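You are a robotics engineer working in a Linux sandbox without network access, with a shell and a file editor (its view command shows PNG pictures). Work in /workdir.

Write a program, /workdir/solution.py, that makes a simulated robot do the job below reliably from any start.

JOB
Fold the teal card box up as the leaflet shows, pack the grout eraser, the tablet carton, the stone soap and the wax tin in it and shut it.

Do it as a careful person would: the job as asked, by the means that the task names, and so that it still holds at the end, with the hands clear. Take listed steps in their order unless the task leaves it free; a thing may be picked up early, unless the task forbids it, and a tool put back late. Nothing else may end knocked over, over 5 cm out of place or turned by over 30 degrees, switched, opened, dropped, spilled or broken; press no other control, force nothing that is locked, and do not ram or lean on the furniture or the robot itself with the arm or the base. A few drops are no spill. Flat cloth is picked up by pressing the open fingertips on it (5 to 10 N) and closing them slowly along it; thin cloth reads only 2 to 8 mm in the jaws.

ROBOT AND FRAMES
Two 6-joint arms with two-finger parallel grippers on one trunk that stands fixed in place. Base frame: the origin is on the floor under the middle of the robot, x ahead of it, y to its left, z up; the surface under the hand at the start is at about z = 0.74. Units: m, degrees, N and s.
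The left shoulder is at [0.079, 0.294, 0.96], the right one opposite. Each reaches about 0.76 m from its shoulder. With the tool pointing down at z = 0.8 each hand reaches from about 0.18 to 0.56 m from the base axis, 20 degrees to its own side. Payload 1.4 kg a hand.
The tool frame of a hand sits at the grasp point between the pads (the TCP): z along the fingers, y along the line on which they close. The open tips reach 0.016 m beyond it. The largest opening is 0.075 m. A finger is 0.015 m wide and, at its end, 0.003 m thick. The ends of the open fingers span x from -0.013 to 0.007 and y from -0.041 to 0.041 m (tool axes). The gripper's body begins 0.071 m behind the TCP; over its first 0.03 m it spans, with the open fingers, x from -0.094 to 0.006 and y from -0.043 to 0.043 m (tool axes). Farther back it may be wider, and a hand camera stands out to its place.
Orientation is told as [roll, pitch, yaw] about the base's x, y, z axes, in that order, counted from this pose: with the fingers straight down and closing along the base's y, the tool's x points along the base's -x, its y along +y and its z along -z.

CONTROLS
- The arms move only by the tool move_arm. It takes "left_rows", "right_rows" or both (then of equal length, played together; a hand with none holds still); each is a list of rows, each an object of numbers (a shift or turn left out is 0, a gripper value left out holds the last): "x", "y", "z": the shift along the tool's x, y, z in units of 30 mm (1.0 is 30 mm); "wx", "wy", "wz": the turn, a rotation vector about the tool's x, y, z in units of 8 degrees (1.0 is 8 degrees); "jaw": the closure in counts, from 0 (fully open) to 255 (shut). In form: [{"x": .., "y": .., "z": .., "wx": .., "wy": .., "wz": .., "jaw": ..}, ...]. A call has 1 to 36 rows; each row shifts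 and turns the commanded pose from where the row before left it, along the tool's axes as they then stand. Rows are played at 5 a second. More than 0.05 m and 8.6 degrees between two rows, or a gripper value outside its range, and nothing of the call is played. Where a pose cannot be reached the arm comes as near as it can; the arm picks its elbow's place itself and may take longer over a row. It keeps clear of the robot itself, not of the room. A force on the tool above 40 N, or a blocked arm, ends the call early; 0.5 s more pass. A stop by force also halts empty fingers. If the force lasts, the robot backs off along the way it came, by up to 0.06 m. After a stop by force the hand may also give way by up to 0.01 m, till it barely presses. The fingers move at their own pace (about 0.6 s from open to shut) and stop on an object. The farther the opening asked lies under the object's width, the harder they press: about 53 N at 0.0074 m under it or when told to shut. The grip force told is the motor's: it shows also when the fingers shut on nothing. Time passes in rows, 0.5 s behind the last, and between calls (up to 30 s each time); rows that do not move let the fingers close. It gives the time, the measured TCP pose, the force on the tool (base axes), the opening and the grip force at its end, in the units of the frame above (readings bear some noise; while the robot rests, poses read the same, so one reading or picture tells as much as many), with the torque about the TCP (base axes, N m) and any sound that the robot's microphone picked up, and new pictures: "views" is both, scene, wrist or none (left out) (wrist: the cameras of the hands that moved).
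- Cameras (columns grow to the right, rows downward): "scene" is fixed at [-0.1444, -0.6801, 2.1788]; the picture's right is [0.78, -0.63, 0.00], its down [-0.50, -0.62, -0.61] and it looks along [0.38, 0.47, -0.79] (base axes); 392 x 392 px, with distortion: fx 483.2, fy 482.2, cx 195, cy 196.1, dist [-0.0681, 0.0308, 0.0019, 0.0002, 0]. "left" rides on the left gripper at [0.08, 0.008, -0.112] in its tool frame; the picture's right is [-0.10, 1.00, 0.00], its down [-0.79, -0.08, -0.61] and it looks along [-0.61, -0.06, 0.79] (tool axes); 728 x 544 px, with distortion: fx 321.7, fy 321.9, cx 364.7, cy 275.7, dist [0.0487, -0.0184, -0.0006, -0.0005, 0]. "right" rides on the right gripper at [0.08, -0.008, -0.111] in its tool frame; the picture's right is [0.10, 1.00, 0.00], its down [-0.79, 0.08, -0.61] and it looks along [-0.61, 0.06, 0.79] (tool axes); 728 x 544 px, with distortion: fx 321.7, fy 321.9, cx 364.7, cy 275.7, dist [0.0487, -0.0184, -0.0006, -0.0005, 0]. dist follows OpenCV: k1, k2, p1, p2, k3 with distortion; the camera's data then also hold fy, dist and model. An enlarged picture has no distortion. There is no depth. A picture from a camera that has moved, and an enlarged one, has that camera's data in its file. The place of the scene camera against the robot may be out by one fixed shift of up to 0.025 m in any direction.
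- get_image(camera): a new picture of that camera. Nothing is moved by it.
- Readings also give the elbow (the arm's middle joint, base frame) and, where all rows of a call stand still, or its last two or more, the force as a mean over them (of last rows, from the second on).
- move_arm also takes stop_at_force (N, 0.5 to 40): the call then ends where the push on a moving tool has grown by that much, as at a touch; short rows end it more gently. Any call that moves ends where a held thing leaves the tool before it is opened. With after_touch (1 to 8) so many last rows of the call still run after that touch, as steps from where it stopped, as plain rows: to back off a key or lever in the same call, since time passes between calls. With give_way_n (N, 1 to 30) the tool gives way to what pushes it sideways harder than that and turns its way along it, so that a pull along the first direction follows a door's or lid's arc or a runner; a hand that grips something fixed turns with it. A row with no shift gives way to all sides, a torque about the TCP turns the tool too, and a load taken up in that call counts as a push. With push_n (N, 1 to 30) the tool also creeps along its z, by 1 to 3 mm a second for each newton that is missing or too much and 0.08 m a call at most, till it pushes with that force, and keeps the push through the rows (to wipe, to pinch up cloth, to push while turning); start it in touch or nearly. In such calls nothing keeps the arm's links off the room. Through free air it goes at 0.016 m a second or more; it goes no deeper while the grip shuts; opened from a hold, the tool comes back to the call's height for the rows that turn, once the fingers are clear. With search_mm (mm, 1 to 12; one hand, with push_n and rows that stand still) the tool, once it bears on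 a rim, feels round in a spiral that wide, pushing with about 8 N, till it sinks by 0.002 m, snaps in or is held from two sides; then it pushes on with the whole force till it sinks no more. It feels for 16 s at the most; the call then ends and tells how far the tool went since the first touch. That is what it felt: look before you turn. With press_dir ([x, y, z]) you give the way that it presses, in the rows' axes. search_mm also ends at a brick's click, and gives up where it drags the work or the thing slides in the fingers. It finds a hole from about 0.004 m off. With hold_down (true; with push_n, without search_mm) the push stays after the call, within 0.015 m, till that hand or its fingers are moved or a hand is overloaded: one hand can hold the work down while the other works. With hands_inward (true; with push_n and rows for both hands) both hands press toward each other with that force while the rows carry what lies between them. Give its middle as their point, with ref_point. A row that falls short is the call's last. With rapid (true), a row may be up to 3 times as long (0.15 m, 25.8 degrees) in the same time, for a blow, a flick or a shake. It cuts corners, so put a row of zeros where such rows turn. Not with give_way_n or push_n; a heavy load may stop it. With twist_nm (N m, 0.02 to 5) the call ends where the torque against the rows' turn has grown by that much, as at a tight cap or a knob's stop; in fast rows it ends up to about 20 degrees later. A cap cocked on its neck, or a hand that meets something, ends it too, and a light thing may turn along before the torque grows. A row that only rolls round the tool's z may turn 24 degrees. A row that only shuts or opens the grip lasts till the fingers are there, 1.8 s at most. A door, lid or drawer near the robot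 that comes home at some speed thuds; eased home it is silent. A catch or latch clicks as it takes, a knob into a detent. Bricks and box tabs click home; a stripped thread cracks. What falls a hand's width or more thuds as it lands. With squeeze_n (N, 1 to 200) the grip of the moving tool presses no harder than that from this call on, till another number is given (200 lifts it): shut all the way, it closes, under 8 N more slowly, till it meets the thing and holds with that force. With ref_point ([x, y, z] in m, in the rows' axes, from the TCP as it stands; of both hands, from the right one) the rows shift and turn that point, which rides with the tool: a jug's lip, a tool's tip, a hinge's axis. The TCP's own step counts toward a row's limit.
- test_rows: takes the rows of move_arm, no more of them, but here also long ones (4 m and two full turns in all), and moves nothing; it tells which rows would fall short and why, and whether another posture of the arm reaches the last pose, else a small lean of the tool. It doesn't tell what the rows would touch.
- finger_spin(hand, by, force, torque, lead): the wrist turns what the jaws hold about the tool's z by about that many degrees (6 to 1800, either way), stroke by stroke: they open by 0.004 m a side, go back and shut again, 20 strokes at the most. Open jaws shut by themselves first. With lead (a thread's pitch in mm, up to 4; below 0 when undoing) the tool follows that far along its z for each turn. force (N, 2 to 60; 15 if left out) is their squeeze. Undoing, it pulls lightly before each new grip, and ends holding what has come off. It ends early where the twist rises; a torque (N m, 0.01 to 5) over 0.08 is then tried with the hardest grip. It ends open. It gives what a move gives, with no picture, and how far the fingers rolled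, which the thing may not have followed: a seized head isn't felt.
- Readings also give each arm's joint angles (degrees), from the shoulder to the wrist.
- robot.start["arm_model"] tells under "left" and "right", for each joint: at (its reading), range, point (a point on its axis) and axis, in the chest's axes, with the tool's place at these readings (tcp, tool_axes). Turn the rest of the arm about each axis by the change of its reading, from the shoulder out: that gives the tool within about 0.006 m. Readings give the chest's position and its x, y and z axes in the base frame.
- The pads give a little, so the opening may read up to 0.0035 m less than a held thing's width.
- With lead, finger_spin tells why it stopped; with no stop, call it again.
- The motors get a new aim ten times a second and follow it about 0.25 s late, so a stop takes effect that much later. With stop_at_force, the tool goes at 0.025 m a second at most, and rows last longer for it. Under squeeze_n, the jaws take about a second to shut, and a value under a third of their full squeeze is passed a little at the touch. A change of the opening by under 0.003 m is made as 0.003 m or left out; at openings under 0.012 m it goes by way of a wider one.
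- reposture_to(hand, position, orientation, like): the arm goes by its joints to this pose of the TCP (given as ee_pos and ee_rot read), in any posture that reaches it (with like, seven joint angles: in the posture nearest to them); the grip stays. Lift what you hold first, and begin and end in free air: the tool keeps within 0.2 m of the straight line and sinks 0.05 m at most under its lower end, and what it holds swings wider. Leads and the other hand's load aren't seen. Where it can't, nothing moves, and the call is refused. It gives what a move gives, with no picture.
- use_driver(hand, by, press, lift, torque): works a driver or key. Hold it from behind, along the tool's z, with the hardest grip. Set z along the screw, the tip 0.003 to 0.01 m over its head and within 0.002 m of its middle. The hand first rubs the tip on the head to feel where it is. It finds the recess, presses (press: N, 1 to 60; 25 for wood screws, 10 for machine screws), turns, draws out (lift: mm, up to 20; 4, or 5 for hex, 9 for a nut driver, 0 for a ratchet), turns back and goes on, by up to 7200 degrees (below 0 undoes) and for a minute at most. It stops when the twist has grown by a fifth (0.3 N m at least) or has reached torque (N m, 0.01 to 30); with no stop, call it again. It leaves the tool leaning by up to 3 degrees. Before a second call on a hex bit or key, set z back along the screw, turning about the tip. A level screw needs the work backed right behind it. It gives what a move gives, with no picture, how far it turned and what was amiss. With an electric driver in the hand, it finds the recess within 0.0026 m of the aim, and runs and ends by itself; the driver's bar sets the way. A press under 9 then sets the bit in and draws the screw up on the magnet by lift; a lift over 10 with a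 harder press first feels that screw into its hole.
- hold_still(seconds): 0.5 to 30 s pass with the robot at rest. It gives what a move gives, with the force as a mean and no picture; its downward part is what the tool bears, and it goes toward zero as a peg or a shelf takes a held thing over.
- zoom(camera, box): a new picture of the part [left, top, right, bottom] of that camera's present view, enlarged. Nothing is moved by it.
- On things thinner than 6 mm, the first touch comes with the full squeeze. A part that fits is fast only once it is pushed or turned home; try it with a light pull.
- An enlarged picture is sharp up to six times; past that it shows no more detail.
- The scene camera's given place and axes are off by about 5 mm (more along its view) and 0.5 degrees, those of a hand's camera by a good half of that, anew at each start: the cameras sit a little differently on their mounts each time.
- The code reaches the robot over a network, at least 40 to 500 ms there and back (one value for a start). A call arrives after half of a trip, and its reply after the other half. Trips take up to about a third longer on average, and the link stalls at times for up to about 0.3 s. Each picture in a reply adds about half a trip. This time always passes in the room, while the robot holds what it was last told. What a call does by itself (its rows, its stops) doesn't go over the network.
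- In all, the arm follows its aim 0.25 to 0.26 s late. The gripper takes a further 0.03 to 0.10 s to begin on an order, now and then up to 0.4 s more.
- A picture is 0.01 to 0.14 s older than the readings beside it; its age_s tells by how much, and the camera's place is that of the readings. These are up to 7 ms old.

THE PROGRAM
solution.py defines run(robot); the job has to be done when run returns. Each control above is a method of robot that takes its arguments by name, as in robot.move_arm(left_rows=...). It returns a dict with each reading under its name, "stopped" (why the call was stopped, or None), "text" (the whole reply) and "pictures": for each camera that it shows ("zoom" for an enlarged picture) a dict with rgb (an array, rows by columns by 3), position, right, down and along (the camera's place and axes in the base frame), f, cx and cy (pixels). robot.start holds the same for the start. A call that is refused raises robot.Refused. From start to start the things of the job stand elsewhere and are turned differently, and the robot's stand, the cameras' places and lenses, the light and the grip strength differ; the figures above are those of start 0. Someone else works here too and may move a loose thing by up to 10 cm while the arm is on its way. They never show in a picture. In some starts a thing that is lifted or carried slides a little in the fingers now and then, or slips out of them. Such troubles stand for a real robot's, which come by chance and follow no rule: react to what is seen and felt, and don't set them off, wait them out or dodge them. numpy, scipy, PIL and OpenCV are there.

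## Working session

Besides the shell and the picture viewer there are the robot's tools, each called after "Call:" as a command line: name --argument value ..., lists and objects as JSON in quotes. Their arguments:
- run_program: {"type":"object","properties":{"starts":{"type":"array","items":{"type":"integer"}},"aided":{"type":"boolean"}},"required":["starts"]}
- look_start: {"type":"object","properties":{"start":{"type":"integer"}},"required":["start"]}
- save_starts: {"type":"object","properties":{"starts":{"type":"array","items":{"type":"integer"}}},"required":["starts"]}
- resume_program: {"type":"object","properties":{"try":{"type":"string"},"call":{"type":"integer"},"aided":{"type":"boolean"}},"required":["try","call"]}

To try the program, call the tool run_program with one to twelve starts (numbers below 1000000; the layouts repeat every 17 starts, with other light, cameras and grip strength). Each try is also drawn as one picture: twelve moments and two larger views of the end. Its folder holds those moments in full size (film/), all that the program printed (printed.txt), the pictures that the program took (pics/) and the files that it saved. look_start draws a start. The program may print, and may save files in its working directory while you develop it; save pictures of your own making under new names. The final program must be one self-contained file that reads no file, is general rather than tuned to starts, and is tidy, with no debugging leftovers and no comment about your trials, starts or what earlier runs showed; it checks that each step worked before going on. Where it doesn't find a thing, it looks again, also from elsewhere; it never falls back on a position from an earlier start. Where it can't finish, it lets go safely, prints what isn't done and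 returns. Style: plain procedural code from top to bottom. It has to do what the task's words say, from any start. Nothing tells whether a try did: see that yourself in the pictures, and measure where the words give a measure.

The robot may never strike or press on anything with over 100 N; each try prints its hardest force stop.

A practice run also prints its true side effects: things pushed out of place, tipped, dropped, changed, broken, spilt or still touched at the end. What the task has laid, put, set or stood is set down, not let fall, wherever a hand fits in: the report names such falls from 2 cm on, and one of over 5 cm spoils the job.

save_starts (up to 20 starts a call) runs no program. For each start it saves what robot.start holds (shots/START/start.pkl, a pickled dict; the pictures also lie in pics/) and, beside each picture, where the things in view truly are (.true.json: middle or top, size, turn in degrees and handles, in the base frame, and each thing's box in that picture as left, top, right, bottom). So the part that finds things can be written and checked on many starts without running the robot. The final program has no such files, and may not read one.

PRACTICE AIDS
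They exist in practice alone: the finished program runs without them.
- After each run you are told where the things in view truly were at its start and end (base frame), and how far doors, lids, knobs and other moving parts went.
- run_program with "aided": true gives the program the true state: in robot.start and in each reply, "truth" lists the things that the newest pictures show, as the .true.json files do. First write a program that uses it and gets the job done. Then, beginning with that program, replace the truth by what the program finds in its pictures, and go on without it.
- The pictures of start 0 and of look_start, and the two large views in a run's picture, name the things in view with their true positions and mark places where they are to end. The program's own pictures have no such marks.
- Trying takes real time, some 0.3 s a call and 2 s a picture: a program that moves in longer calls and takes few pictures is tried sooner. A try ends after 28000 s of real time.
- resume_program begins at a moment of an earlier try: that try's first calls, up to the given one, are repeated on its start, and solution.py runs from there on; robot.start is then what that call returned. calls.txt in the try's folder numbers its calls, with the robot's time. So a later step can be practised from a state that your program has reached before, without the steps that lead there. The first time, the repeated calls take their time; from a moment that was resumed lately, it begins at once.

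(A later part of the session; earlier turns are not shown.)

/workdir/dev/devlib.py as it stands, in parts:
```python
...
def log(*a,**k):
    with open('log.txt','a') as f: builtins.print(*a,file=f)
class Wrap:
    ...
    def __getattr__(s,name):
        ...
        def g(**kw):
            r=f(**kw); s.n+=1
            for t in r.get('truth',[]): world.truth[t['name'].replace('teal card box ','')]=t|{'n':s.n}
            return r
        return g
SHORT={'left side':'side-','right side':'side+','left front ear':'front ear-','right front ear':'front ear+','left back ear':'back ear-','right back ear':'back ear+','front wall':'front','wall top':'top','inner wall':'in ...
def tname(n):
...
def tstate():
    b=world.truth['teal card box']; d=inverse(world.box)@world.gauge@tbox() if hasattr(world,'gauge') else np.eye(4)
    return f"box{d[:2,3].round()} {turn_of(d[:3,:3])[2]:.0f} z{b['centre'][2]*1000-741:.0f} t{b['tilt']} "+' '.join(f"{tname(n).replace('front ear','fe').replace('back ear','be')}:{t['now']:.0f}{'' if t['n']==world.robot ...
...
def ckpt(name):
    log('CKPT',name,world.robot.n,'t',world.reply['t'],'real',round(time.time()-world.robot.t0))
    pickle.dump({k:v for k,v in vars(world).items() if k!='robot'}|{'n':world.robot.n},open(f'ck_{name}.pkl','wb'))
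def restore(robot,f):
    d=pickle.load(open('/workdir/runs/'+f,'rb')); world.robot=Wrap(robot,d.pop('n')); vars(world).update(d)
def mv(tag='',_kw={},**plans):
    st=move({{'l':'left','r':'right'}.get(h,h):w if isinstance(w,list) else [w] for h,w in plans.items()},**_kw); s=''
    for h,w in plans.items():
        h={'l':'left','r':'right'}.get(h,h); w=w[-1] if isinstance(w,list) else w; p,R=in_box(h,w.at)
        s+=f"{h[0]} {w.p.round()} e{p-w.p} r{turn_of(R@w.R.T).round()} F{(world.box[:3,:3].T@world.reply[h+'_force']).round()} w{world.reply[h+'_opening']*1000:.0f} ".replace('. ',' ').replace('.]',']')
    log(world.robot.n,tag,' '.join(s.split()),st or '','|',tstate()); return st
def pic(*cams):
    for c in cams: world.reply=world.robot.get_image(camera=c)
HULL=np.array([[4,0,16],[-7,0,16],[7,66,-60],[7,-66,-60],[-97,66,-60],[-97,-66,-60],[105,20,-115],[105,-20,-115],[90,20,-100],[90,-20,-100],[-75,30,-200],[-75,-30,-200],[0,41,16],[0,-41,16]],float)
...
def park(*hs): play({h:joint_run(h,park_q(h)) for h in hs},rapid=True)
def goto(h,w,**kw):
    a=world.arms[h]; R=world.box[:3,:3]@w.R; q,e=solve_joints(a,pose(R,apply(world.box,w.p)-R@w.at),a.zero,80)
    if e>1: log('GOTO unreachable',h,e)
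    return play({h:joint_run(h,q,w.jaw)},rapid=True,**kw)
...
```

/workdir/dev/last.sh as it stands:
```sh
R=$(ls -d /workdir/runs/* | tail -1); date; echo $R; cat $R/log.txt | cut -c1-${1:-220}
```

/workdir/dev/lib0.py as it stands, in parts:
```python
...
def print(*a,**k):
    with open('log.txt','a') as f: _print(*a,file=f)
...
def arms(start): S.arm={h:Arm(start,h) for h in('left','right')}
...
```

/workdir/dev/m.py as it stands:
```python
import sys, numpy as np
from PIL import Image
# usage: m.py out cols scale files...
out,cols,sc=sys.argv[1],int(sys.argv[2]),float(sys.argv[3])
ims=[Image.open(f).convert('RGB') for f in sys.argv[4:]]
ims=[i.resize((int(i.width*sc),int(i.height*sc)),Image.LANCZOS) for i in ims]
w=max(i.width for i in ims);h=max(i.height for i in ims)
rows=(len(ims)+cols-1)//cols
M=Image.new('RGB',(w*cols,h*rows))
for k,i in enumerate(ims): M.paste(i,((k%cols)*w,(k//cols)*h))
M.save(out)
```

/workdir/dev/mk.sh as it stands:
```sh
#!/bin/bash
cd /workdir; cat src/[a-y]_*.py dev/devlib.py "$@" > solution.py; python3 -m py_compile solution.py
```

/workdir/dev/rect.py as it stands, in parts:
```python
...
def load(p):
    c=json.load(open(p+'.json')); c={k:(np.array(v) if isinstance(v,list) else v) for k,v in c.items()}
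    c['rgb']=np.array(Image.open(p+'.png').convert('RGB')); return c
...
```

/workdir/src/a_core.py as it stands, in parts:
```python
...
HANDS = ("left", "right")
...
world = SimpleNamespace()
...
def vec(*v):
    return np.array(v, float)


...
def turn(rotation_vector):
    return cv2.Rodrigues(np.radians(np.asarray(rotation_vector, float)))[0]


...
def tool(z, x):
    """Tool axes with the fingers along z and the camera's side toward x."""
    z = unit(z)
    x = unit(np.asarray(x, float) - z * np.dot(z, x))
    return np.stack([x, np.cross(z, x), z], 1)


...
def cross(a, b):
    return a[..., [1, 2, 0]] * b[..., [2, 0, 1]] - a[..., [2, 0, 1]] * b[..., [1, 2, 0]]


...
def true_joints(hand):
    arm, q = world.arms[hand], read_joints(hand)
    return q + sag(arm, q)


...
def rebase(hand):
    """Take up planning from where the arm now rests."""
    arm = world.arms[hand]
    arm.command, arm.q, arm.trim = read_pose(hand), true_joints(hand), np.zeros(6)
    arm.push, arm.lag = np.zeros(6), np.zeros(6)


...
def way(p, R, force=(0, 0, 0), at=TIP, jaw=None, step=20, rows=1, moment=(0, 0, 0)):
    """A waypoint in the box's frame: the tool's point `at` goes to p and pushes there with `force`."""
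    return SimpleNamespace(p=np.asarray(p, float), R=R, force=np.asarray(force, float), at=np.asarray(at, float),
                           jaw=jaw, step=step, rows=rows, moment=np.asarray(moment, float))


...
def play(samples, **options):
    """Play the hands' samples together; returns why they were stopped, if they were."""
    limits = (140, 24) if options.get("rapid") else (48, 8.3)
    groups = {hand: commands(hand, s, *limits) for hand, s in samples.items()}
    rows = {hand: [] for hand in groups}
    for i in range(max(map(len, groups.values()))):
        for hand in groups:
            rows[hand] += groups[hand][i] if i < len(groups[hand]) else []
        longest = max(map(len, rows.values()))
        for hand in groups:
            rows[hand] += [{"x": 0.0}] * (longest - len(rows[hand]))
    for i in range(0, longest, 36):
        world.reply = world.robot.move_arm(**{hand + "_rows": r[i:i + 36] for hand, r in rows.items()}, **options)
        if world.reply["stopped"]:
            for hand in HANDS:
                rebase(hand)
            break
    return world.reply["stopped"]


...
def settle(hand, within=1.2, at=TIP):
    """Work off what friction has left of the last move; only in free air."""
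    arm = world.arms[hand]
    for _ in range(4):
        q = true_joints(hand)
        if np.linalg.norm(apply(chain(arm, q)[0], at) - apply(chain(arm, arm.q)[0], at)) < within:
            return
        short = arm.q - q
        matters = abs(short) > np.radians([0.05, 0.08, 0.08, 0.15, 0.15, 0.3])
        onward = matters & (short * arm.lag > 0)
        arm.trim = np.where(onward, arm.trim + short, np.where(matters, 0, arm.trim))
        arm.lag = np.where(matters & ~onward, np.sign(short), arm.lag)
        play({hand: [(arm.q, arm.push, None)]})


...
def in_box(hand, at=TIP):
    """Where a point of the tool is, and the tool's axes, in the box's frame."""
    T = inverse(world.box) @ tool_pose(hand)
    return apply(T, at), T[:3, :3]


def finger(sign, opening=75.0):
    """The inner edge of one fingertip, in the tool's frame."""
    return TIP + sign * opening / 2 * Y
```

```bash
cd /workdir; sed -i 's/    for c in cams: world.reply=world.robot.get_image(camera=c)/    for c in cams: world.reply=world.reply|world.robot.get_image(camera=c)/' dev/devlib.py; dev/mk.sh dev/f2.py
```

```text
(no output)
```

Call:
resume_program --try "runs/018_start6" --call 17 --aided true

```text
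start 6: the program ran to its end; ended at 73 s after 25 calls; force stops 0; side effects: none; picture: runs/020_start6/film.png
truly, at the start (base frame, m): teal card box middle [0.367, -0.004, 0.741], turned -111.0 degrees; grout eraser middle [0.466, -0.254, 0.753], turned -9.0 degrees; teal card box inside top [0.369, -0.005, 0.743], turned -111.0 degrees; tablet carton middle [0.553, -0.34, 0.753], turned -9.0 degrees; stone soap middle [0.565, -0.269, 0.753], turned -9.0 degrees; wax tin middle [0.455, -0.325, 0.753], turned -99.0 degrees; teal card box wall top middle [0.26, 0.038, 0.741], turned to -0.0 degrees (shut 90.0, open 0.0); teal card box front wall middle [0.284, 0.028, 0.741], turned to -0.0 degrees (shut 90.0, open 0.0); teal card box inner wall middle [0.237, 0.047, 0.741], turned to 0.0 degrees (shut 90.0, open 0.0); teal card box right front ear middle [0.242, -0.072, 0.741], turned to -0.0 degrees (shut 90.0, open 0.0); teal card box left front ear middle [0.322, 0.131, 0.741], turned to -0.0 degrees (shut 90.0, open 0.0); teal card box right side middle [0.328, -0.106, 0.741], turned to 0.0 degrees (shut 90.0, open 0.0); teal card box left side middle [0.407, 0.097, 0.741], turned to 0.0 degrees (shut 90.0, open 0.0); teal card box back wall middle [0.451, -0.037, 0.741], turned to -0.0 degrees (shut 90.0, open 0.0); grey goods tray middle [0.51, -0.297, 0.746], turned -99.0 degrees; teal card box right back ear middle [0.41, -0.138, 0.741], turned to 0.0 degrees (shut 90.0, open 0.0)
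truly, at the end (base frame, m): teal card box middle [0.367, -0.003, 0.741], turned -112.0 degrees; grout eraser middle [0.466, -0.254, 0.753], turned -9.0 degrees; teal card box inside top [0.369, -0.003, 0.743], turned -112.0 degrees; tablet carton middle [0.553, -0.34, 0.753], turned -9.0 degrees; stone soap middle [0.565, -0.269, 0.753], turned -9.0 degrees; wax tin middle [0.455, -0.325, 0.753], turned -99.0 degrees; teal card box right side middle [0.327, -0.104, 0.742], turned to 0.1 degrees (shut 90.0, open 0.0); teal card box right back ear middle [0.41, -0.137, 0.742], turned to 0.2 degrees (shut 90.0, open 0.0); teal card box right front ear middle [0.242, -0.07, 0.742], turned to 0.0 degrees (shut 90.0, open 0.0); teal card box back wall middle [0.45, -0.036, 0.741], turned to 0.0 degrees (shut 90.0, open 0.0); teal card box front wall middle [0.284, 0.03, 0.742], turned to 0.1 degrees (shut 90.0, open 0.0); teal card box wall top middle [0.26, 0.04, 0.742], turned to -0.0 degrees (shut 90.0, open 0.0); teal card box inner wall middle [0.237, 0.049, 0.742], turned to -0.0 degrees (shut 90.0, open 0.0); teal card box right lid wing middle [0.495, -0.159, 0.742], turned to 0.0 degrees (shut 90.0, open 0.0); teal card box lid middle [0.529, -0.067, 0.742], turned to 0.0 degrees (shut 90.0, open 0.0); teal card box left side middle [0.408, 0.099, 0.742], turned to 0.0 degrees (shut 90.0, open 0.0)
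truly, parts that move: teal card box wall top turns from 90 (shut) to 0 (open) degrees: -0 at the start, -0 to -0 on the way, -0 at the end; teal card box front wall turns from 90 (shut) to 0 (open) degrees: -0 at the start, -0 to 0.1 on the way, 0.1 at the end; teal card box inner wall turns from 90 (shut) to 0 (open) degrees: 0 at the start, 0 to 0 on the way, -0 at the end; teal card box right front ear turns from 90 (shut) to 0 (open) degrees: -0 at the start, -0 to -0 on the way, 0 at the end; teal card box left front ear turns from 90 (shut) to 0 (open) degrees: -0 at the start, -0 to -0 on the way, -0 at the end; teal card box right side turns from 90 (shut) to 0 (open) degrees: 0 at the start, 0 to 13.9 on the way, 0.1 at the end; teal card box left side turns from 90 (shut) to 0 (open) degrees: 0 at the start, 0 to 0 on the way, 0 at the end; teal card box back wall turns from 90 (shut) to 0 (open) degrees: -0 at the start, -0 to 0.1 on the way, 0 at the end
```

```bash
cd /workdir; bash dev/last.sh; ls runs/020_start6/pics
```

```text
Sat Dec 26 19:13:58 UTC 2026
/workdir/runs/020_start6
19  l [135 0 6] e[ 1.9 -2.2 0.2] r[ 0 0 -0] F[0 1 1] w75  | box[0. 0.] 0 z0 t0 
settle left 4 [2.2 4.1 2.5] [-0.1 -0.8  0.  -0.5  0.   0. ]
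24  l [135 0 0] e[-1.5 1.5 0.7] r[0 0 0] F[1 1 6] w75  | box[0. 0.] 0 z0 t0 
25  l [98 0 1] e[-1.2 0 -0.8] r[ 0 -0 0] F[ 0 -3 13] w75  | box[0. 0.] 0 z0 t0 
26  l [96 0 1] e[-1.4 0.4 -0.7] r[0 0 0] F[ 0 0 14] w71  | box[1. 0.] 0 z0 t0 
[130.5   0.5  -0.8] [59.6  0.3  2.2] 2.8
27  l [98 0 1] e[-0.4 -0.8 -0.8] r[-0 0 0] F[-0 3 17] w67  | box[1. 0.] 0 z0 t0 
[131.5  -0.8  -1. ] [64.6 -0.8  2.2] 0.2
28  l [100 0 1] e[-1.7 -0.9 -1 ] r[-0 0 0] F[-2 -1 15] w64  | box[-0.  1.] 0 z0 t0 
[130.2  -0.9  -1.1] [67.3 -1.   1.9] 6.1
30 th0 l [67 0 3] e[ 0.5 -1.4 -0.7] r[-0 -0 0] F[ 2 4 17] w63  | box[-0.  1.] 0 z0 t0 
    [131.3  -1.3  -0.4] [68.5 -1.4  2.1] 9.0
31 th5 l [68 0 3] e[-1.4 -0.8 -1 ] r[0 1 0] F[ 2 4 18] w63  | box[-0.  1.] 0 z0 t0 side+:4
    [129.4  -0.5   2.3] [66.7 -0.8  1.8] 8.4
32 th10 l [68 0 3] e[-2.3 -0.5 -0.8] r[0 1 0] F[ 3 4 18] w62  | box[-0.  1.] 0 z0 t0 side+:9
    [128.4  -0.2   6. ] [66.1 -0.5  2. ] 6.9
33 th15 l [69 0 3] e[-2.2 -0.5 -1.3] r[0 1 0] F[ 1 3 18] w61  | box[-0.  1.] 0 z0 t0 side+:14
    [127.3  -0.2   9.1] [67.  -0.5  1.6] 8.5
34 th22 l [69 0 3] e[-2 -0.5 -1.1] r[-0 1 -0] F[ 2 2 19] w58  | box[-1.  1.] 0 z0 t0 
    [124.8  -0.6  14.8] [68.8 -0.5  2. ] 0.0
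35 th30 l [70 0 3] e[-3.1 -0.1 -1.3] r[ 0 1 -0] F[ 0 1 16] w58  | box[-1.  1.] 0 z0 t0 
    [121.9  -0.1  20.2] [67.4 -0.1  1.8] 0.1
36 th38 l [70 0 3] e[-3.2 -0.1 -1.8] r[ 0 1 -0] F[ 1 3 16] w54  | box[-0.  1.] 0 z0 t0 
    [117.4  -0.1  24.4] [68.6 -0.1  1.7] 0.1
37 th45 l [71 0 3] e[-2.2 -0.6 -1.9] r[-0 1 -0] F[-0 2 18] w54  | box[-0.  1.] 0 z0 t0 
    [115.5  -0.6  29. ] [69.4 -0.6  1.5] 0.0
39 open l [71 0 3] e[-0.3 -0.5 0.1] r[-0 -0 0] F[-0 -3 8] w74  | box[-0.  1.] 0 z0 t0 
40 up l [71 0 60] e[0.4 3.1 2.2] r[ 0 -0 0] F[-0 3 -0] w75  | box[-1. -0.] -1 z0 t0 
box[-1. -0.] -1 z0 t0 
CKPT b 42 t 71.9 real 77
040_left.json
040_left.png
051_left.json
051_left.png
056_left.json
056_left.png
```

```bash
cd /workdir; python3 - <<'E'
p='src/a_core.py'; s=open(p).read()
s=s.replace("arm.trim + short, np.where","arm.trim + 0.6 * short, np.where").replace("play({hand: [(arm.q, arm.push, None)]})","play({hand: [(arm.q, arm.push, None)] * 2})")
open(p,'w').write(s)
E
cat > dev/f3.py <<'E'
def run(robot):
    restore(robot,'018_start6/ck_cal.pkl'); park('left')
    s=-1; h='right'; g='left'; R0=tool(-Z,-Y); Rr=lambda a: turn(-Y*a*s)@R0; y0=35; y1=-35
    B=finger(-s,75); L=lambda a: turn(Y*a*s)@R0; G=finger(-s,16)
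    goto(h,way((s*137,y0,30),Rr(-3),at=B,jaw=75))
    goto(g,way((s*165,y1,50),L(50),at=G,jaw=16))
    mv(r=way((s*136,y0,6),Rr(-3),at=B),l=way((s*140,y1,8),L(52),at=G))
    mv(r=[way((s*136,y0,0),Rr(-3),(0,0,-5),at=B,step=3),way((s*98.5,y0,1.4),Rr(-2.2),(0,0,-20),rows=2),way((s*100,y0,1.4),Rr(-2.4),(0,0,-20),jaw=63,rows=3)],l=way((s*138,y1,2),L(52),at=G,step=3))
    a=s*in_box(h,finger(s,world.reply[h+'_opening']*1000))[0][0]; ws=[]
    for th in (0,6,11):
        e=vec(86.5+45*np.cos(np.radians(th))-a,45*np.sin(np.radians(th))-2.8); w=np.linalg.norm(e); rho=np.degrees(np.arctan2(e[1],e[0]))
        ws.append(way((s*a,y0,2.8),Rr(rho),(0,0,-20),at=finger(s,w),jaw=w-4))
    mv('lift',r=ws)
    mv('under',l=way((s*130,y1,2),L(52),at=G,step=3)); mv('under',l=way((s*123,y1,2),L(52),at=G,step=3)); pic('left')
    mv('open',r=way((s*a,y0,2.8),Rr(5),(0,0,-20),at=finger(s,75),jaw=75,rows=3))
    P=lambda th,r: (s*(86.5+r*np.cos(np.radians(th))),y1,1.4+r*np.sin(np.radians(th)))
    for th in (5,12,20,28,36,45):
        mv(f'th{th}',l=way(P(th,35),L(52),at=G,rows=3))
    pic('left')
    mv('back',l=[way(P(20,40),L(52),at=G,step=6),way((s*145,y1,10),L(52),at=G,step=6)]); world.reply=world.robot.hold_still(seconds=2); pic('left'); log(tstate())
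    mv('up',r=way((s*a,y0,70),R0,at=finger(s,75))); pic('right'); log(tstate())
    ckpt('b')
E
dev/mk.sh dev/f3.py
```

```text
(no output)
```

Call:
resume_program --try "runs/018_start6" --call 17 --aided true

```text
start 6: the program crashed; ended at 46 s after 3 calls; force stops 0; side effects: none; picture: runs/021_start6/film.png
truly, at the start (base frame, m): teal card box middle [0.367, -0.004, 0.741], turned -111.0 degrees; grout eraser middle [0.466, -0.254, 0.753], turned -9.0 degrees; teal card box inside top [0.369, -0.005, 0.743], turned -111.0 degrees; tablet carton middle [0.553, -0.34, 0.753], turned -9.0 degrees; stone soap middle [0.565, -0.269, 0.753], turned -9.0 degrees; wax tin middle [0.455, -0.325, 0.753], turned -99.0 degrees; teal card box wall top middle [0.26, 0.038, 0.741], turned to -0.0 degrees (shut 90.0, open 0.0); teal card box front wall middle [0.284, 0.028, 0.741], turned to -0.0 degrees (shut 90.0, open 0.0); teal card box inner wall middle [0.237, 0.047, 0.741], turned to 0.0 degrees (shut 90.0, open 0.0); teal card box right front ear middle [0.242, -0.072, 0.741], turned to -0.0 degrees (shut 90.0, open 0.0); teal card box left front ear middle [0.322, 0.131, 0.741], turned to -0.0 degrees (shut 90.0, open 0.0); teal card box right side middle [0.328, -0.106, 0.741], turned to 0.0 degrees (shut 90.0, open 0.0); teal card box left side middle [0.407, 0.097, 0.741], turned to 0.0 degrees (shut 90.0, open 0.0); teal card box back wall middle [0.451, -0.037, 0.741], turned to -0.0 degrees (shut 90.0, open 0.0); grey goods tray middle [0.51, -0.297, 0.746], turned -99.0 degrees; teal card box right back ear middle [0.41, -0.138, 0.741], turned to 0.0 degrees (shut 90.0, open 0.0)
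truly, at the end (base frame, m): teal card box middle [0.367, -0.004, 0.741], turned -111.0 degrees; grout eraser middle [0.466, -0.254, 0.753], turned -9.0 degrees; teal card box inside top [0.369, -0.005, 0.743], turned -111.0 degrees; tablet carton middle [0.553, -0.34, 0.753], turned -9.0 degrees; stone soap middle [0.565, -0.269, 0.753], turned -9.0 degrees; teal card box left side middle [0.407, 0.097, 0.741], turned to 0.0 degrees (shut 90.0, open 0.0); teal card box left back ear middle [0.49, 0.065, 0.741], turned to 0.0 degrees (shut 90.0, open 0.0); teal card box left front ear middle [0.322, 0.131, 0.741], turned to -0.0 degrees (shut 90.0, open 0.0); teal card box back wall middle [0.451, -0.037, 0.741], turned to -0.0 degrees (shut 90.0, open 0.0); teal card box front wall middle [0.284, 0.028, 0.741], turned to -0.0 degrees (shut 90.0, open 0.0); teal card box wall top middle [0.26, 0.038, 0.741], turned to -0.0 degrees (shut 90.0, open 0.0); teal card box left lid wing middle [0.567, 0.023, 0.741], turned to 0.0 degrees (shut 90.0, open 0.0); teal card box lid middle [0.529, -0.067, 0.741], turned to -0.0 degrees (shut 90.0, open 0.0); teal card box inner wall middle [0.237, 0.047, 0.741], turned to 0.0 degrees (shut 90.0, open 0.0); teal card box right side middle [0.328, -0.106, 0.741], turned to 0.0 degrees (shut 90.0, open 0.0); teal card box right back ear middle [0.41, -0.138, 0.741], turned to 0.0 degrees (shut 90.0, open 0.0)
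truly, parts that move: teal card box wall top turns from 90 (shut) to 0 (open) degrees: -0 at the start, -0 to -0 on the way, -0 at the end; teal card box front wall turns from 90 (shut) to 0 (open) degrees: -0 at the start, -0 to -0 on the way, -0 at the end; teal card box inner wall turns from 90 (shut) to 0 (open) degrees: 0 at the start, 0 to 0 on the way, 0 at the end; teal card box right front ear turns from 90 (shut) to 0 (open) degrees: -0 at the start, -0 to -0 on the way, -0 at the end; teal card box left front ear turns from 90 (shut) to 0 (open) degrees: -0 at the start, -0 to -0 on the way, -0 at the end; teal card box right side turns from 90 (shut) to 0 (open) degrees: 0 at the start, 0 to 0 on the way, 0 at the end; teal card box left side turns from 90 (shut) to 0 (open) degrees: 0 at the start, 0 to 0 on the way, 0 at the end; teal card box back wall turns from 90 (shut) to 0 (open) degrees: -0 at the start, -0 to -0 on the way, -0 at the end
Traceback (most recent call last):
  File "solution.py", line 533, in run
    mv(r=way((s*136,y0,6),Rr(-3),at=B),l=way((s*140,y1,8),L(52),at=G))
    ~~^^^^^^^^^^^^^^^^^^^^^^^^^^^^^^^^^^^^^^^^^^^^^^^^^^^^^^^^^^^^^^^^
  File "solution.py", line 492, in mv
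    st=move({{'l':'left','r':'right'}.get(h,h):w if isinstance(w,list) else [w] for h,w in plans.items()},**_kw); s=''
  File "solution.py", line 249, in move
    raise Trouble(f"the {hand} hand can't reach")
<run_path>.Trouble: the right hand can't reach
```

```bash
cd /workdir; bash dev/last.sh; python3 dev/m.py dev/o.png 2 0.8 runs/021_start6/pics/*t.png
```

```text
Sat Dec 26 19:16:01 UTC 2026
/workdir/runs/021_start6
GOTO unreachable right 29.88508893676351Traceback (most recent call last):
  File "/workdir/dev/m.py", line 5, in <module>
    ims=[Image.open(f).convert('RGB') for f in sys.argv[4:]]
         ~~~~~~~~~~^^^
    fp = builtins.open(filename, "rb")
FileNotFoundError: [Errno 2] No such file or directory: 'runs/021_start6/pics/*t.png'
```

```bash
cd /workdir; sed -i "s/s=-1; h='right'; g='left'/s=1; h='left'; g='right'/; s/; park('left')//; s/mv(r=way/mv(L_=way/g; s/,r=way/,L_=way/g; s/mv(r=\[/mv(L_=[/; s/,r=ws/,L_=ws/; s/,l=way/,r=way/g; s/,l=\[/,r=[/g; s/L_=/l=/g; s/pic('left')/pic(g)/g; s/pic('right')/pic(h)/; s/y0=35; y1=-35/y0=15; y1=-50/" dev/f3.py; sed -i 's/G=finger(-s,16)/G=finger(-s,16)/' dev/f3.py; cat dev/f3.py
cat > dev/dry.py <<'E'
"""kinematic dry run: python3 dev/dry.py [start.pkl]; the robot goes exactly where it is told"""
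import sys,pickle,runpy,os,numpy as np
os.makedirs('/tmp/dry',exist_ok=True); os.chdir('/tmp/dry'); open('log.txt','w')
M=runpy.run_path('/workdir/solution.py'); G=M['run'].__globals__; w=G['world']
class R:
    start=None; Refused=Exception
    def move_arm(s,**k):
        r=dict(w.reply); r['stopped']=None; r.pop('truth',None)
        for h in G['HANDS']:
            a=w.arms[h]; q=a.q-G['sag'](a,a.q); T=G['chain'](a.told,q)[0]
            r[h+'_ee_pos']=T[:3,3]/1000; r[h+'_ee_rot']=G['Rotation'].from_matrix(T[:3,:3]@np.diag([-1,1,-1])).as_euler('xyz',degrees=True)
            r[h+'_joint angles']=np.insert(np.degrees(q),2,0); r[h+'_opening']=0.075*(1-a.jaw/255)
            if h+'_rows' in k: print(h[0],np.degrees(q).round().astype(int),end=' ')
        print(); return r
    def __getattr__(s,n): return lambda **k: {k:v for k,v in w.reply.items() if k!='truth'}
M['run'](R())
E
dev/mk.sh dev/f3.py; python3 dev/dry.py | head -8; grep GOTO /tmp/dry/log.txt
```

```text
def run(robot):
    restore(robot,'018_start6/ck_cal.pkl')
    s=1; h='left'; g='right'; R0=tool(-Z,-Y); Rr=lambda a: turn(-Y*a*s)@R0; y0=15; y1=-50
    B=finger(-s,75); L=lambda a: turn(Y*a*s)@R0; G=finger(-s,16)
    goto(h,way((s*137,y0,30),Rr(-3),at=B,jaw=75))
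    goto(g,way((s*165,y1,50),L(50),at=G,jaw=16))
    mv(l=way((s*136,y0,6),Rr(-3),at=B),r=way((s*140,y1,8),L(52),at=G))
    mv(l=[way((s*136,y0,0),Rr(-3),(0,0,-5),at=B,step=3),way((s*98.5,y0,1.4),Rr(-2.2),(0,0,-20),rows=2),way((s*100,y0,1.4),Rr(-2.4),(0,0,-20),jaw=63,rows=3)],r=way((s*138,y1,2),L(52),at=G,step=3))
    a=s*in_box(h,finger(s,world.reply[h+'_opening']*1000))[0][0]; ws=[]
    for th in (0,6,11):
        e=vec(86.5+45*np.cos(np.radians(th))-a,45*np.sin(np.radians(th))-2.8); w=np.linalg.norm(e); rho=np.degrees(np.arctan2(e[1],e[0]))
        ws.append(way((s*a,y0,2.8),Rr(rho),(0,0,-20),at=finger(s,w),jaw=w-4))
    mv('lift',l=ws)
    mv('under',r=way((s*130,y1,2),L(52),at=G,step=3)); mv('under',r=way((s*123,y1,2),L(52),at=G,step=3)); pic(g)
    mv('open',l=way((s*a,y0,2.8),Rr(5),(0,0,-20),at=finger(s,75),jaw=75,rows=3))
    P=lambda th,r: (s*(86.5+r*np.cos(np.radians(th))),y1,1.4+r*np.sin(np.radians(th)))
    for th in (5,12,20,28,36,45):
        mv(f'th{th}',r=way(P(th,35),L(52),at=G,rows=3))
    pic(g)
    mv('back',r=[way(P(20,40),L(52),at=G,step=6),way((s*145,y1,10),L(52),at=G,step=6)]); world.reply=world.robot.hold_still(seconds=2); pic(g); log(tstate())
    mv('up',l=way((s*a,y0,70),R0,at=finger(s,75))); pic(h); log(tstate())
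    ckpt('b')
l [52 88  2 88 92 33] 
r [  7  12 165 -29  47  38] 
GOTO unreachable left 9.191397302054252Traceback (most recent call last):
  File "/workdir/dev/dry.py", line 16, in <module>
    M['run'](R())
    ~~~~~~~~^^^^^
  File "/workdir/solution.py", line 533, in run
    mv(l=way((s*136,y0,6),Rr(-3),at=B),r=way((s*140,y1,8),L(52),at=G))
    ~~^^^^^^^^^^^^^^^^^^^^^^^^^^^^^^^^^^^^^^^^^^^^^^^^^^^^^^^^^^^^^^^^
  File "/workdir/solution.py", line 492, in mv
    st=move({{'l':'left','r':'right'}.get(h,h):w if isinstance(w,list) else [w] for h,w in plans.items()},**_kw); s=''
  File "/workdir/solution.py", line 249, in move
    raise Trouble(f"the {hand} hand can't reach")
<run_path>.Trouble: the left hand can't reach
```

```bash
cd /workdir; sed -i "s/y0=15; y1=-50/y0=-12; y1=-52/" dev/f3.py; dev/mk.sh dev/f3.py; python3 dev/dry.py | cut -c1-70; grep GOTO /tmp/dry/log.txt
```

```text
l [54 69 40 75 92 35] 
r [  7  12 165 -29  47  39] 
l [54 71 43 71 92 35] r [ 13  35 164 -57  49  46] 
l [53 71 44 69 91 35] r [ 13  38 163 -60  49  47] 
l [51 64 56 59 85 32] 
r [ 15  38 162 -60  50  49] 
r [ 17  38 161 -61  51  50] 
l [52 66 54 61 85 33] 
r [ 17  37 161 -60  52  51] 
r [ 17  36 162 -58  52  51] 
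r [ 18  34 162 -57  52  51] 
r [ 18  32 162 -55  52  52] 
r [ 19  30 162 -54  52  52] 
r [ 19  29 161 -52  53  53] 
r [ 12  34 164 -56  48  45] 
l [53 67 37 79 89 35] 
```

```bash
cd /workdir; sed -i "s/y0=-12; y1=-52/y0=-2; y1=-62/; s/P(th,35)/P(th,37)/" dev/f3.py; dev/mk.sh dev/f3.py; python3 dev/dry.py | cut -c1-70 | head -3; grep GOTO /tmp/dry/log.txt
```

```text
l [53 75 29 80 92 34] 
r [  9  11 168 -32  48  41] 
l [53 75 34 75 92 34] r [ 15  36 166 -61  50  48] 
```

Call:
resume_program --try "runs/018_start6" --call 17 --aided true

```text
start 6: the program ran to its end; ended at 71 s after 21 calls; force stops 0; side effects: none; picture: runs/022_start6/film.png
truly, at the start (base frame, m): teal card box middle [0.367, -0.004, 0.741], turned -111.0 degrees; grout eraser middle [0.466, -0.254, 0.753], turned -9.0 degrees; teal card box inside top [0.369, -0.005, 0.743], turned -111.0 degrees; tablet carton middle [0.553, -0.34, 0.753], turned -9.0 degrees; stone soap middle [0.565, -0.269, 0.753], turned -9.0 degrees; wax tin middle [0.455, -0.325, 0.753], turned -99.0 degrees; teal card box wall top middle [0.26, 0.038, 0.741], turned to -0.0 degrees (shut 90.0, open 0.0); teal card box front wall middle [0.284, 0.028, 0.741], turned to -0.0 degrees (shut 90.0, open 0.0); teal card box inner wall middle [0.237, 0.047, 0.741], turned to 0.0 degrees (shut 90.0, open 0.0); teal card box right front ear middle [0.242, -0.072, 0.741], turned to -0.0 degrees (shut 90.0, open 0.0); teal card box left front ear middle [0.322, 0.131, 0.741], turned to -0.0 degrees (shut 90.0, open 0.0); teal card box right side middle [0.328, -0.106, 0.741], turned to 0.0 degrees (shut 90.0, open 0.0); teal card box left side middle [0.407, 0.097, 0.741], turned to 0.0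 degrees (shut 90.0, open 0.0); teal card box back wall middle [0.451, -0.037, 0.741], turned to -0.0 degrees (shut 90.0, open 0.0); grey goods tray middle [0.51, -0.297, 0.746], turned -99.0 degrees; teal card box right back ear middle [0.41, -0.138, 0.741], turned to 0.0 degrees (shut 90.0, open 0.0)
truly, at the end (base frame, m): teal card box middle [0.368, -0.003, 0.741], turned -112.0 degrees; grout eraser middle [0.466, -0.254, 0.753], turned -9.0 degrees; teal card box inside top [0.369, -0.003, 0.743], turned -112.0 degrees; tablet carton middle [0.553, -0.34, 0.753], turned -9.0 degrees; stone soap middle [0.565, -0.269, 0.753], turned -9.0 degrees; teal card box right side middle [0.327, -0.104, 0.742], turned to 0.1 degrees (shut 90.0, open 0.0); teal card box right front ear middle [0.242, -0.07, 0.742], turned to 0.0 degrees (shut 90.0, open 0.0); teal card box right back ear middle [0.41, -0.137, 0.742], turned to 0.1 degrees (shut 90.0, open 0.0); teal card box front wall middle [0.285, 0.03, 0.742], turned to 0.1 degrees (shut 90.0, open 0.0); teal card box back wall middle [0.451, -0.036, 0.742], turned to 0.0 degrees (shut 90.0, open 0.0); teal card box wall top middle [0.261, 0.04, 0.742], turned to -0.0 degrees (shut 90.0, open 0.0); teal card box inner wall middle [0.237, 0.049, 0.742], turned to -0.0 degrees (shut 90.0, open 0.0); teal card box right lid wing middle [0.495, -0.16, 0.742], turned to 0.0 degrees (shut 90.0, open 0.0); teal card box lid middle [0.529, -0.067, 0.742], turned to -0.1 degrees (shut 90.0, open 0.0); teal card box left side middle [0.408, 0.099, 0.742], turned to 0.1 degrees (shut 90.0, open 0.0); teal card box left front ear middle [0.323, 0.132, 0.742], turned to 0.0 degrees (shut 90.0, open 0.0)
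truly, parts that move: teal card box wall top turns from 90 (shut) to 0 (open) degrees: -0 at the start, -0 to -0 on the way, -0 at the end; teal card box front wall turns from 90 (shut) to 0 (open) degrees: -0 at the start, -0 to 0.1 on the way, 0.1 at the end; teal card box inner wall turns from 90 (shut) to 0 (open) degrees: 0 at the start, 0 to 0 on the way, -0 at the end; teal card box right front ear turns from 90 (shut) to 0 (open) degrees: -0 at the start, -0 to -0 on the way, 0 at the end; teal card box left front ear turns from 90 (shut) to 0 (open) degrees: -0 at the start, -0 to -0 on the way, 0 at the end; teal card box right side turns from 90 (shut) to 0 (open) degrees: 0 at the start, 0 to 9.4 on the way, 0.1 at the end; teal card box left side turns from 90 (shut) to 0 (open) degrees: 0 at the start, 0 to 0.1 on the way, 0.1 at the end; teal card box back wall turns from 90 (shut) to 0 (open) degrees: -0 at the start, -0 to 0.1 on the way, 0 at the end
```

```bash
cd /workdir; bash dev/last.sh; python3 dev/m.py dev/o.png 2 0.8 runs/022_start6/pics/*t.png
```

```text
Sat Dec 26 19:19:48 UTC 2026
/workdir/runs/022_start6
20  l [136 -2 6] e[ 3.2 -2.5 13.1] r[ 0 0 -0] F[-1 -2 1] w75 r [140 -62 8] e[50.1 57.5 37.6] r[ 5 -12 -2] F[-0 1 1] w16  | box[0. 0.] 0 z0 t0 
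21  l [100 -2 1] e[-0.6 -9.3 -1.2] r[-2 0 -0] F[-2 -3 18] w63 r [138 -62 2] e[52 57.4 43.6] r[ 5 -12 -2] F[-1 0 3] w16  | box[-0.  1.] 0 z0 t0 
22 lift l [68 -2 3] e[-0.5 -8.5 -0.8] r[-1 1 0] F[ 3 4 16] w60  | box[-0.  1.] 0 z0 t0 side+:9
23 under r [130 -62 2] e[50.5 54.4 41.9] r[ 4 -11 -2] F[ 1 -0 0] w16  | box[-0.  1.] 0 z0 t0 side+:9
24 under r [123 -62 2] e[51.7 52.2 39.6] r[ 4 -11 -2] F[ 1 -1 1] w16  | box[-0.  1.] 0 z0 t0 side+:9
26 open l [68 -2 3] e[ 2.4 -9.1 -1 ] r[-2 -0 -0] F[ 2 2 17] w75  | box[-0.  1.] 0 z0 t0 
27 th5 r [123 -62 5] e[51.6 51.4 41.1] r[ 4 -11 -2] F[-0 -0 -1] w16  | box[-0.  1.] 0 z0 t0 
28 th12 r [123 -62 9] e[52 49.9 41.9] r[ 4 -11 -2] F[ 0 1 -1] w16  | box[-0.  1.] 0 z0 t0 
29 th20 r [121 -62 14] e[52.3 47.3 40.2] r[ 3 -11 -2] F[ 1 -0 -1] w16  | box[-0.  1.] 0 z0 t0 
30 th28 r [119 -62 19] e[53.8 45.8 37.1] r[ 3 -12 -2] F[ 1 1 -2] w16  | box[-0.  1.] 0 z0 t0 
31 th36 r [116 -62 23] e[56.1 45.8 32.7] r[ 3 -13 -2] F[ 4 -1 -1] w16  | box[-0.  1.] 0 z0 t0 
32 th45 r [113 -62 28] e[59 45.7 27.7] r[ 3 -15 -3] F[ 5 0 -1] w16  | box[-0.  1.] 0 z0 t0 
34 back r [145 -62 10] e[53.8 45.2 42.1] r[ 3 -12 -2] F[ 0 1 -1] w16  | box[-0.  1.] 0 z0 t0 
box[-0.  1.] 0 z0 t0 
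37 up l [68 -2 70] e[ 0.9 -0.2 6.3] r[ 0 -0 0] F[ 2 2 -1] w75  | box[-1.  1.] -1 z0 t0 
box[-1.  1.] -1 z0 t0 
CKPT b 38 t 70.6 real 104
```

View /workdir/dev/o.png

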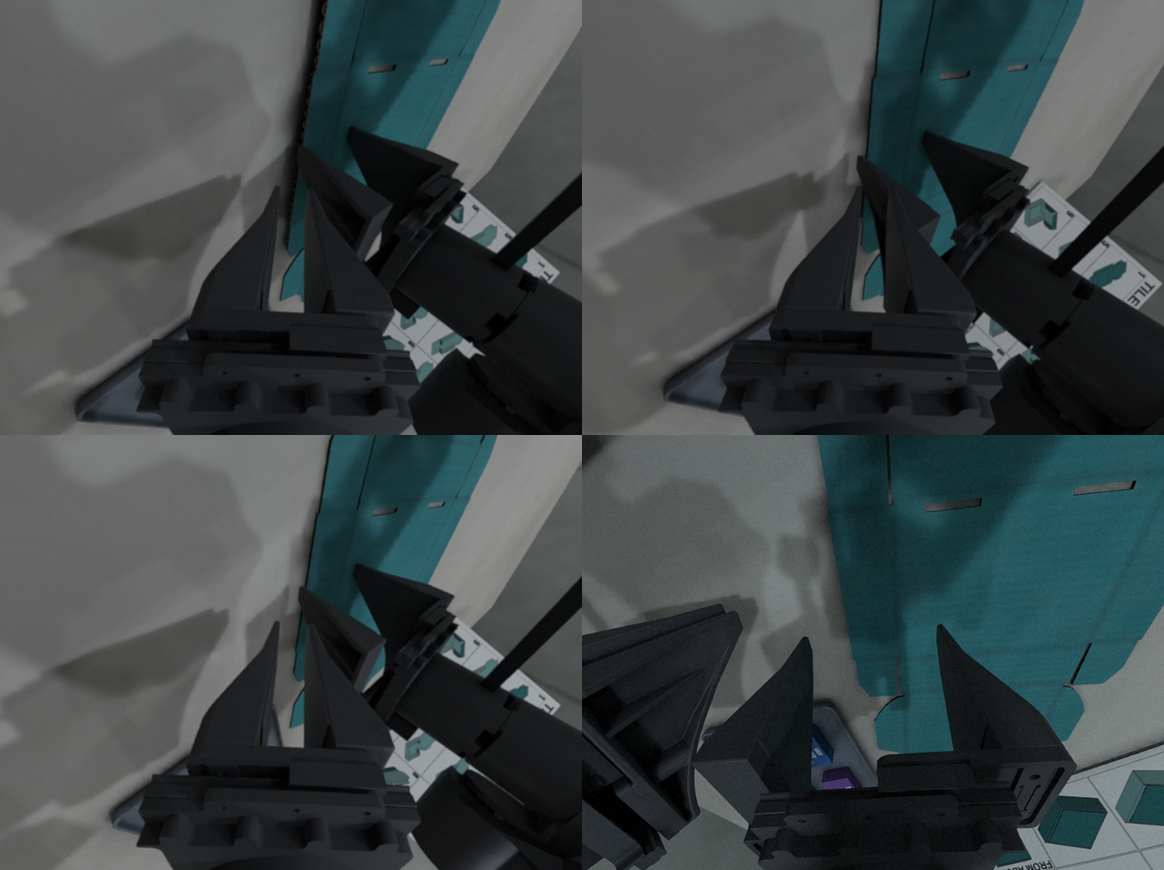

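```bash
cd /workdir; sed -n 17,23p runs/022_start6/calls.txt | cut -c1-400; python3 - <<'E'
import pickle
d=pickle.load(open('runs/018_start6/ck_cal.pkl','rb')); print(d['reply']['text'][:1500]); print(d['reply'].keys())
E
```

```text
17 39.6 s move_arm
18 42.2 s move_arm
19 44.4 s move_arm
20 45.4 s move_arm
21 47.6 s move_arm
22 49.6 s move_arm
23 51.0 s move_arm
t: 39.6
left_ee_pos: [0.2593, 0.4001, 0.98]
left_ee_rot: [0.3, 0.4, 9.9]
left_force: [1.4, 0.2, 0.5]
left_moment: [-0.04, -0.04, 0.01]
left_opening: 0.0
left_gripper_force: 44.4
left_joint angles: [-23.6, -1.1, 0.0, 105.8, 75.7, 90.4, -13.7]
left_elbow: [0.074, 0.306, 1.2241]
right_ee_pos: [0.2593, -0.4043, 0.9785]
right_ee_rot: [-0.5, -1.3, -7.4]
right_force: [0.8, -0.7, 0.8]
right_moment: [0.0, -0.04, 0.01]
right_opening: 0.0
right_gripper_force: 42.8
right_joint angles: [-24.3, -2.5, 0.0, 107.2, 73.9, 90.1, -16.9]
right_elbow: [0.0681, -0.3029, 1.224]
right joints allow a turn about the tool's z of: [140.0, -100.0]
chest position: [-0.0, -0.0001, 0.9601]
chest axes: [[1.0, 0.0, 0.0], [0.0, 1.0, 0.0], [0.0, 0.0, 1.0]]
dict_keys(['stopped', 'text', 't', 'left_ee_pos', 'left_ee_rot', 'left_force', 'left_moment', 'left_opening', 'left_gripper_force', 'left_joint angles', 'left_elbow', 'right_ee_pos', 'right_ee_rot', 'right_force', 'right_moment', 'right_opening', 'right_gripper_force', 'right_joint angles', 'right_elbow', "right joints allow a turn about the tool's z of", 'chest position', 'chest axes', 'truth', 'pictures'])
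```

```bash
cd /workdir; python3 - <<'E'
p='dev/devlib.py'; s=open(p).read()
s=s.replace("            r=f(**kw); s.n+=1\n","""            r=f(**kw); s.n+=1
            x=[l for l in r.get('text','').split('\\n') if l and not l.startswith(('t:','left_','right_','chest','left joints allow','right joints allow','truth'))]
            if x and name!='get_image': log('   TEXT',' / '.join(x)[:420])
""")
open(p,'w').write(s)
E
cat > dev/f4.py <<'E'
def run(robot):
    restore(robot,'018_start6/ck_cal.pkl')
    s=1; h='left'; g='right'; R0=tool(-Z,-Y); Rr=lambda a: turn(-Y*a*s)@R0; y0=-2; y1=-62
    B=finger(-s,75); L=lambda a: turn(Y*a*s)@R0; G=finger(-s,16)
    goto(g,way((s*165,y1,50),L(50),at=G,jaw=16)); log(np.degrees(true_joints(g)),np.degrees(world.arms[g].q))
    mv(r=way((s*140,y1,8),L(52),at=G)); log(np.degrees(true_joints(g)),np.degrees(world.arms[g].q))
    rebase(g)
    mv(r=way((s*140,y1,8),L(52),at=G)); log(np.degrees(true_joints(g)),np.degrees(world.arms[g].q))
E
dev/mk.sh dev/f4.py
```

```text
(no output)
```

Call:
resume_program --try "runs/018_start6" --call 17

```text
start 6: the program ran to its end; ended at 44 s after 3 calls; force stops 0; side effects: none; picture: runs/023_start6/film.png
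truly, at the start (base frame, m): teal card box middle [0.367, -0.004, 0.741], turned -111.0 degrees; grout eraser middle [0.466, -0.254, 0.753], turned -9.0 degrees; teal card box inside top [0.369, -0.005, 0.743], turned -111.0 degrees; tablet carton middle [0.553, -0.34, 0.753], turned -9.0 degrees; stone soap middle [0.565, -0.269, 0.753], turned -9.0 degrees; wax tin middle [0.455, -0.325, 0.753], turned -99.0 degrees; teal card box wall top middle [0.26, 0.038, 0.741], turned to -0.0 degrees (shut 90.0, open 0.0); teal card box front wall middle [0.284, 0.028, 0.741], turned to -0.0 degrees (shut 90.0, open 0.0); teal card box inner wall middle [0.237, 0.047, 0.741], turned to 0.0 degrees (shut 90.0, open 0.0); teal card box right front ear middle [0.242, -0.072, 0.741], turned to -0.0 degrees (shut 90.0, open 0.0); teal card box left front ear middle [0.322, 0.131, 0.741], turned to -0.0 degrees (shut 90.0, open 0.0); teal card box right side middle [0.328, -0.106, 0.741], turned to 0.0 degrees (shut 90.0, open 0.0); teal card box left side middle [0.407, 0.097, 0.741], turned to 0.0 degrees (shut 90.0, open 0.0); teal card box back wall middle [0.451, -0.037, 0.741], turned to -0.0 degrees (shut 90.0, open 0.0); grey goods tray middle [0.51, -0.297, 0.746], turned -99.0 degrees; teal card box right back ear middle [0.41, -0.138, 0.741], turned to 0.0 degrees (shut 90.0, open 0.0)
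truly, at the end (base frame, m): teal card box middle [0.367, -0.004, 0.741], turned -111.0 degrees; grout eraser middle [0.466, -0.254, 0.753], turned -9.0 degrees; teal card box inside top [0.369, -0.005, 0.743], turned -111.0 degrees; tablet carton middle [0.553, -0.34, 0.753], turned -9.0 degrees; stone soap middle [0.565, -0.269, 0.753], turned -9.0 degrees; wax tin middle [0.455, -0.325, 0.753], turned -99.0 degrees; teal card box right side middle [0.328, -0.106, 0.741], turned to 0.0 degrees (shut 90.0, open 0.0); teal card box right front ear middle [0.242, -0.072, 0.741], turned to -0.0 degrees (shut 90.0, open 0.0); teal card box right back ear middle [0.41, -0.138, 0.741], turned to 0.0 degrees (shut 90.0, open 0.0); teal card box front wall middle [0.284, 0.028, 0.741], turned to -0.0 degrees (shut 90.0, open 0.0); teal card box right lid wing middle [0.495, -0.16, 0.741], turned to 0.0 degrees (shut 90.0, open 0.0); teal card box back wall middle [0.451, -0.037, 0.741], turned to -0.0 degrees (shut 90.0, open 0.0); teal card box wall top middle [0.26, 0.038, 0.741], turned to -0.0 degrees (shut 90.0, open 0.0); teal card box inner wall middle [0.237, 0.047, 0.741], turned to 0.0 degrees (shut 90.0, open 0.0); grey goods tray middle [0.51, -0.297, 0.746], turned -99.0 degrees; teal card box lid middle [0.529, -0.067, 0.741], turned to -0.0 degrees (shut 90.0, open 0.0)
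truly, parts that move: teal card box wall top turns from 90 (shut) to 0 (open) degrees: -0 at the start, -0 to -0 on the way, -0 at the end; teal card box front wall turns from 90 (shut) to 0 (open) degrees: -0 at the start, -0 to -0 on the way, -0 at the end; teal card box inner wall turns from 90 (shut) to 0 (open) degrees: 0 at the start, 0 to 0 on the way, 0 at the end; teal card box right front ear turns from 90 (shut) to 0 (open) degrees: -0 at the start, -0 to -0 on the way, -0 at the end; teal card box left front ear turns from 90 (shut) to 0 (open) degrees: -0 at the start, -0 to -0 on the way, -0 at the end; teal card box right side turns from 90 (shut) to 0 (open) degrees: 0 at the start, 0 to 0 on the way, 0 at the end; teal card box left side turns from 90 (shut) to 0 (open) degrees: 0 at the start, 0 to 0 on the way, 0 at the end; teal card box back wall turns from 90 (shut) to 0 (open) degrees: -0 at the start, -0 to -0 on the way, -0 at the end
```

```bash
cd /workdir; bash dev/last.sh 500
```

```text
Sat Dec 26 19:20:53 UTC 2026
/workdir/runs/023_start6
   TEXT right hand out of reach, approached as far as the arm can: row 7 (row 7: the arm would meet the robot's body; short by 0.015 m and 3.0 degrees)
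[  2.9   8.5 157.3 -12.2  55.7  30.4] [  9.   11.2 167.7 -31.6  48.4  40.5]
   TEXT right hand out of reach, approached as far as the arm can: row 1 (row 1: the arm would meet the robot's body; short by 0.018 m and 1.0 degrees)
19  r [140 -62 8] e[46.4 54.7 38.7] r[ 4 -11 -2] F[0 1 1] w16  | box[0. 0.] 0 z0 t0 
[  3.    8.6 157.4 -12.3  55.7  30.4] [ 14.7  36.3 165.7 -60.8  50.2  48. ]
   TEXT right hand out of reach, approached as far as the arm can: row 1 (row 1: the arm would meet the robot's body; short by 0.023 m and 3.0 degrees)
20  r [140 -62 8] e[46.5 54.6 38.7] r[ 4 -11 -2] F[1 0 1] w16  | box[0. 0.] 0 z0 t0 
[  3.    8.6 157.4 -12.3  55.7  30.4] [ 14.7  36.3 165.7 -60.8  50.2  48. ]
```

```bash
cd /workdir; python3 - <<'E'
p='src/a_core.py'; s=open(p).read()
s=s.replace('''        if world.reply["stopped"]:
            for hand in HANDS:
                rebase(hand)
            break
''','''        if "out of reach" in world.reply["text"]:
            world.reply["stopped"] = "out of reach"
        if world.reply["stopped"]:
            for hand in HANDS:
                rebase(hand)
            break
''')
open(p,'w').write(s)
E
cat > dev/f5.py <<'E'
def pinch(h,hinge,out,L,a,ths,press=14,sq=3,tx=None):
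    """hinge point (2D), outward dir, lever L, A's distance a inside the hinge"""
    H=vec(*hinge,0); ax=np.cross(out,Z); R0=tool(-Z,tx); sg=int(np.sign(R0[:,1]@out)); Rr=lambda r: turn(ax*r)@R0; B=finger(sg,75)
    goto(h,way(H+out*(L+4)+Z*30,Rr(-3),at=B,jaw=75)); w0=L+a
    mv(**{h:[way(H+out*(L+4)+Z*5,Rr(-3),at=B),way(H+out*(L+4),Rr(-3),(0,0,-4),at=B,step=3),way(H+out*(L+4-37.5)+Z*1.4,Rr(-2.2),(0,0,-press),rows=2),way(H+out*(L-w0/2)+Z*1.4,Rr(-2.4),(0,0,-press),jaw=w0-sq,rows=3)]})
    a=-(in_box(h,finger(-sg,world.reply[h+'_opening']*1000))[0]-H)@out; log('a',a)
    for th in ths:
        e=vec(a+L*np.cos(np.radians(th)),L*np.sin(np.radians(th))-2.8); w=np.linalg.norm(e); rho=np.degrees(np.arctan2(e[1],e[0]))
        mv(f'th{th}',**{h:way(H-out*a+Z*2.8,Rr(rho),(0,0,-press),at=finger(-sg,w),jaw=w-sq-1,rows=2)}); log('    g',world.reply[h+'_gripper_force'])
    mv('open',**{h:way(H-out*a+Z*2.8,Rr(rho),(0,0,-8),at=finger(-sg,75),jaw=75,rows=3)})
    mv('up',**{h:way(H-out*(a+10)+Z*60,Rr(rho/2),at=finger(-sg,75))})
    world.reply=world.robot.hold_still(seconds=2); pic(h); log(tstate())
def run(robot):
    restore(robot,'018_start6/ck_cal.pkl')
    pinch('left',(-105,-63.3),-Y,58.5,9,(0,8,16,24,32,40,50),tx=-X)
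    pinch('left',(-105,63.3),Y,52,14,(0,8,16,24,30),tx=-X)
    ckpt('b')
E
dev/mk.sh dev/f5.py;  python3 dev/dry.py | cut -c1-70 | paste -sd' '; grep GOTO /tmp/dry/log.txt
```

```text
l [ 40  26 120  34  90 -69]  l [ 40  32 121  28  90 -69]  l [ 40  31 121  28  90 -69]  l [ 39  36 112  40  88 -70]  l [ 38  41 103  51  86 -72]  l [ 37  47  92  62  85 -73]  l [ 36  54  81  74  83 -74]  l [ 35  62  68  86  82 -76] Traceback (most recent call last):
  File "/workdir/dev/dry.py", line 16, in <module>
    M['run'](R())
    ~~~~~~~~^^^^^
  File "/workdir/solution.py", line 545, in run
    pinch('left',(-105,-63.3),-Y,58.5,9,(0,8,16,24,32,40,50),tx=-X)
    ~~~~~^^^^^^^^^^^^^^^^^^^^^^^^^^^^^^^^^^^^^^^^^^^^^^^^^^^^^^^^^^
  File "/workdir/solution.py", line 539, in pinch
    mv(f'th{th}',**{h:way(H-out*a+Z*2.8,Rr(rho),(0,0,-press),at=finger(-sg,w),jaw=w-sq-1,rows=2)}); log('    g',world.reply[h+'_gripper_force'])
    ~~^^^^^^^^^^^^^^^^^^^^^^^^^^^^^^^^^^^^^^^^^^^^^^^^^^^^^^^^^^^^^^^^^^^^^^^^^^^^^^^^^^^^^^^^^^^^
  File "/workdir/solution.py", line 496, in mv
    st=move({{'l':'left','r':'right'}.get(h,h):w if isinstance(w,list) else [w] for h,w in plans.items()},**_kw); s=''
  File "/workdir/solution.py", line 251, in move
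    raise Trouble(f"the {hand} hand can't reach")
<run_path>.Trouble: the left hand can't reach
```

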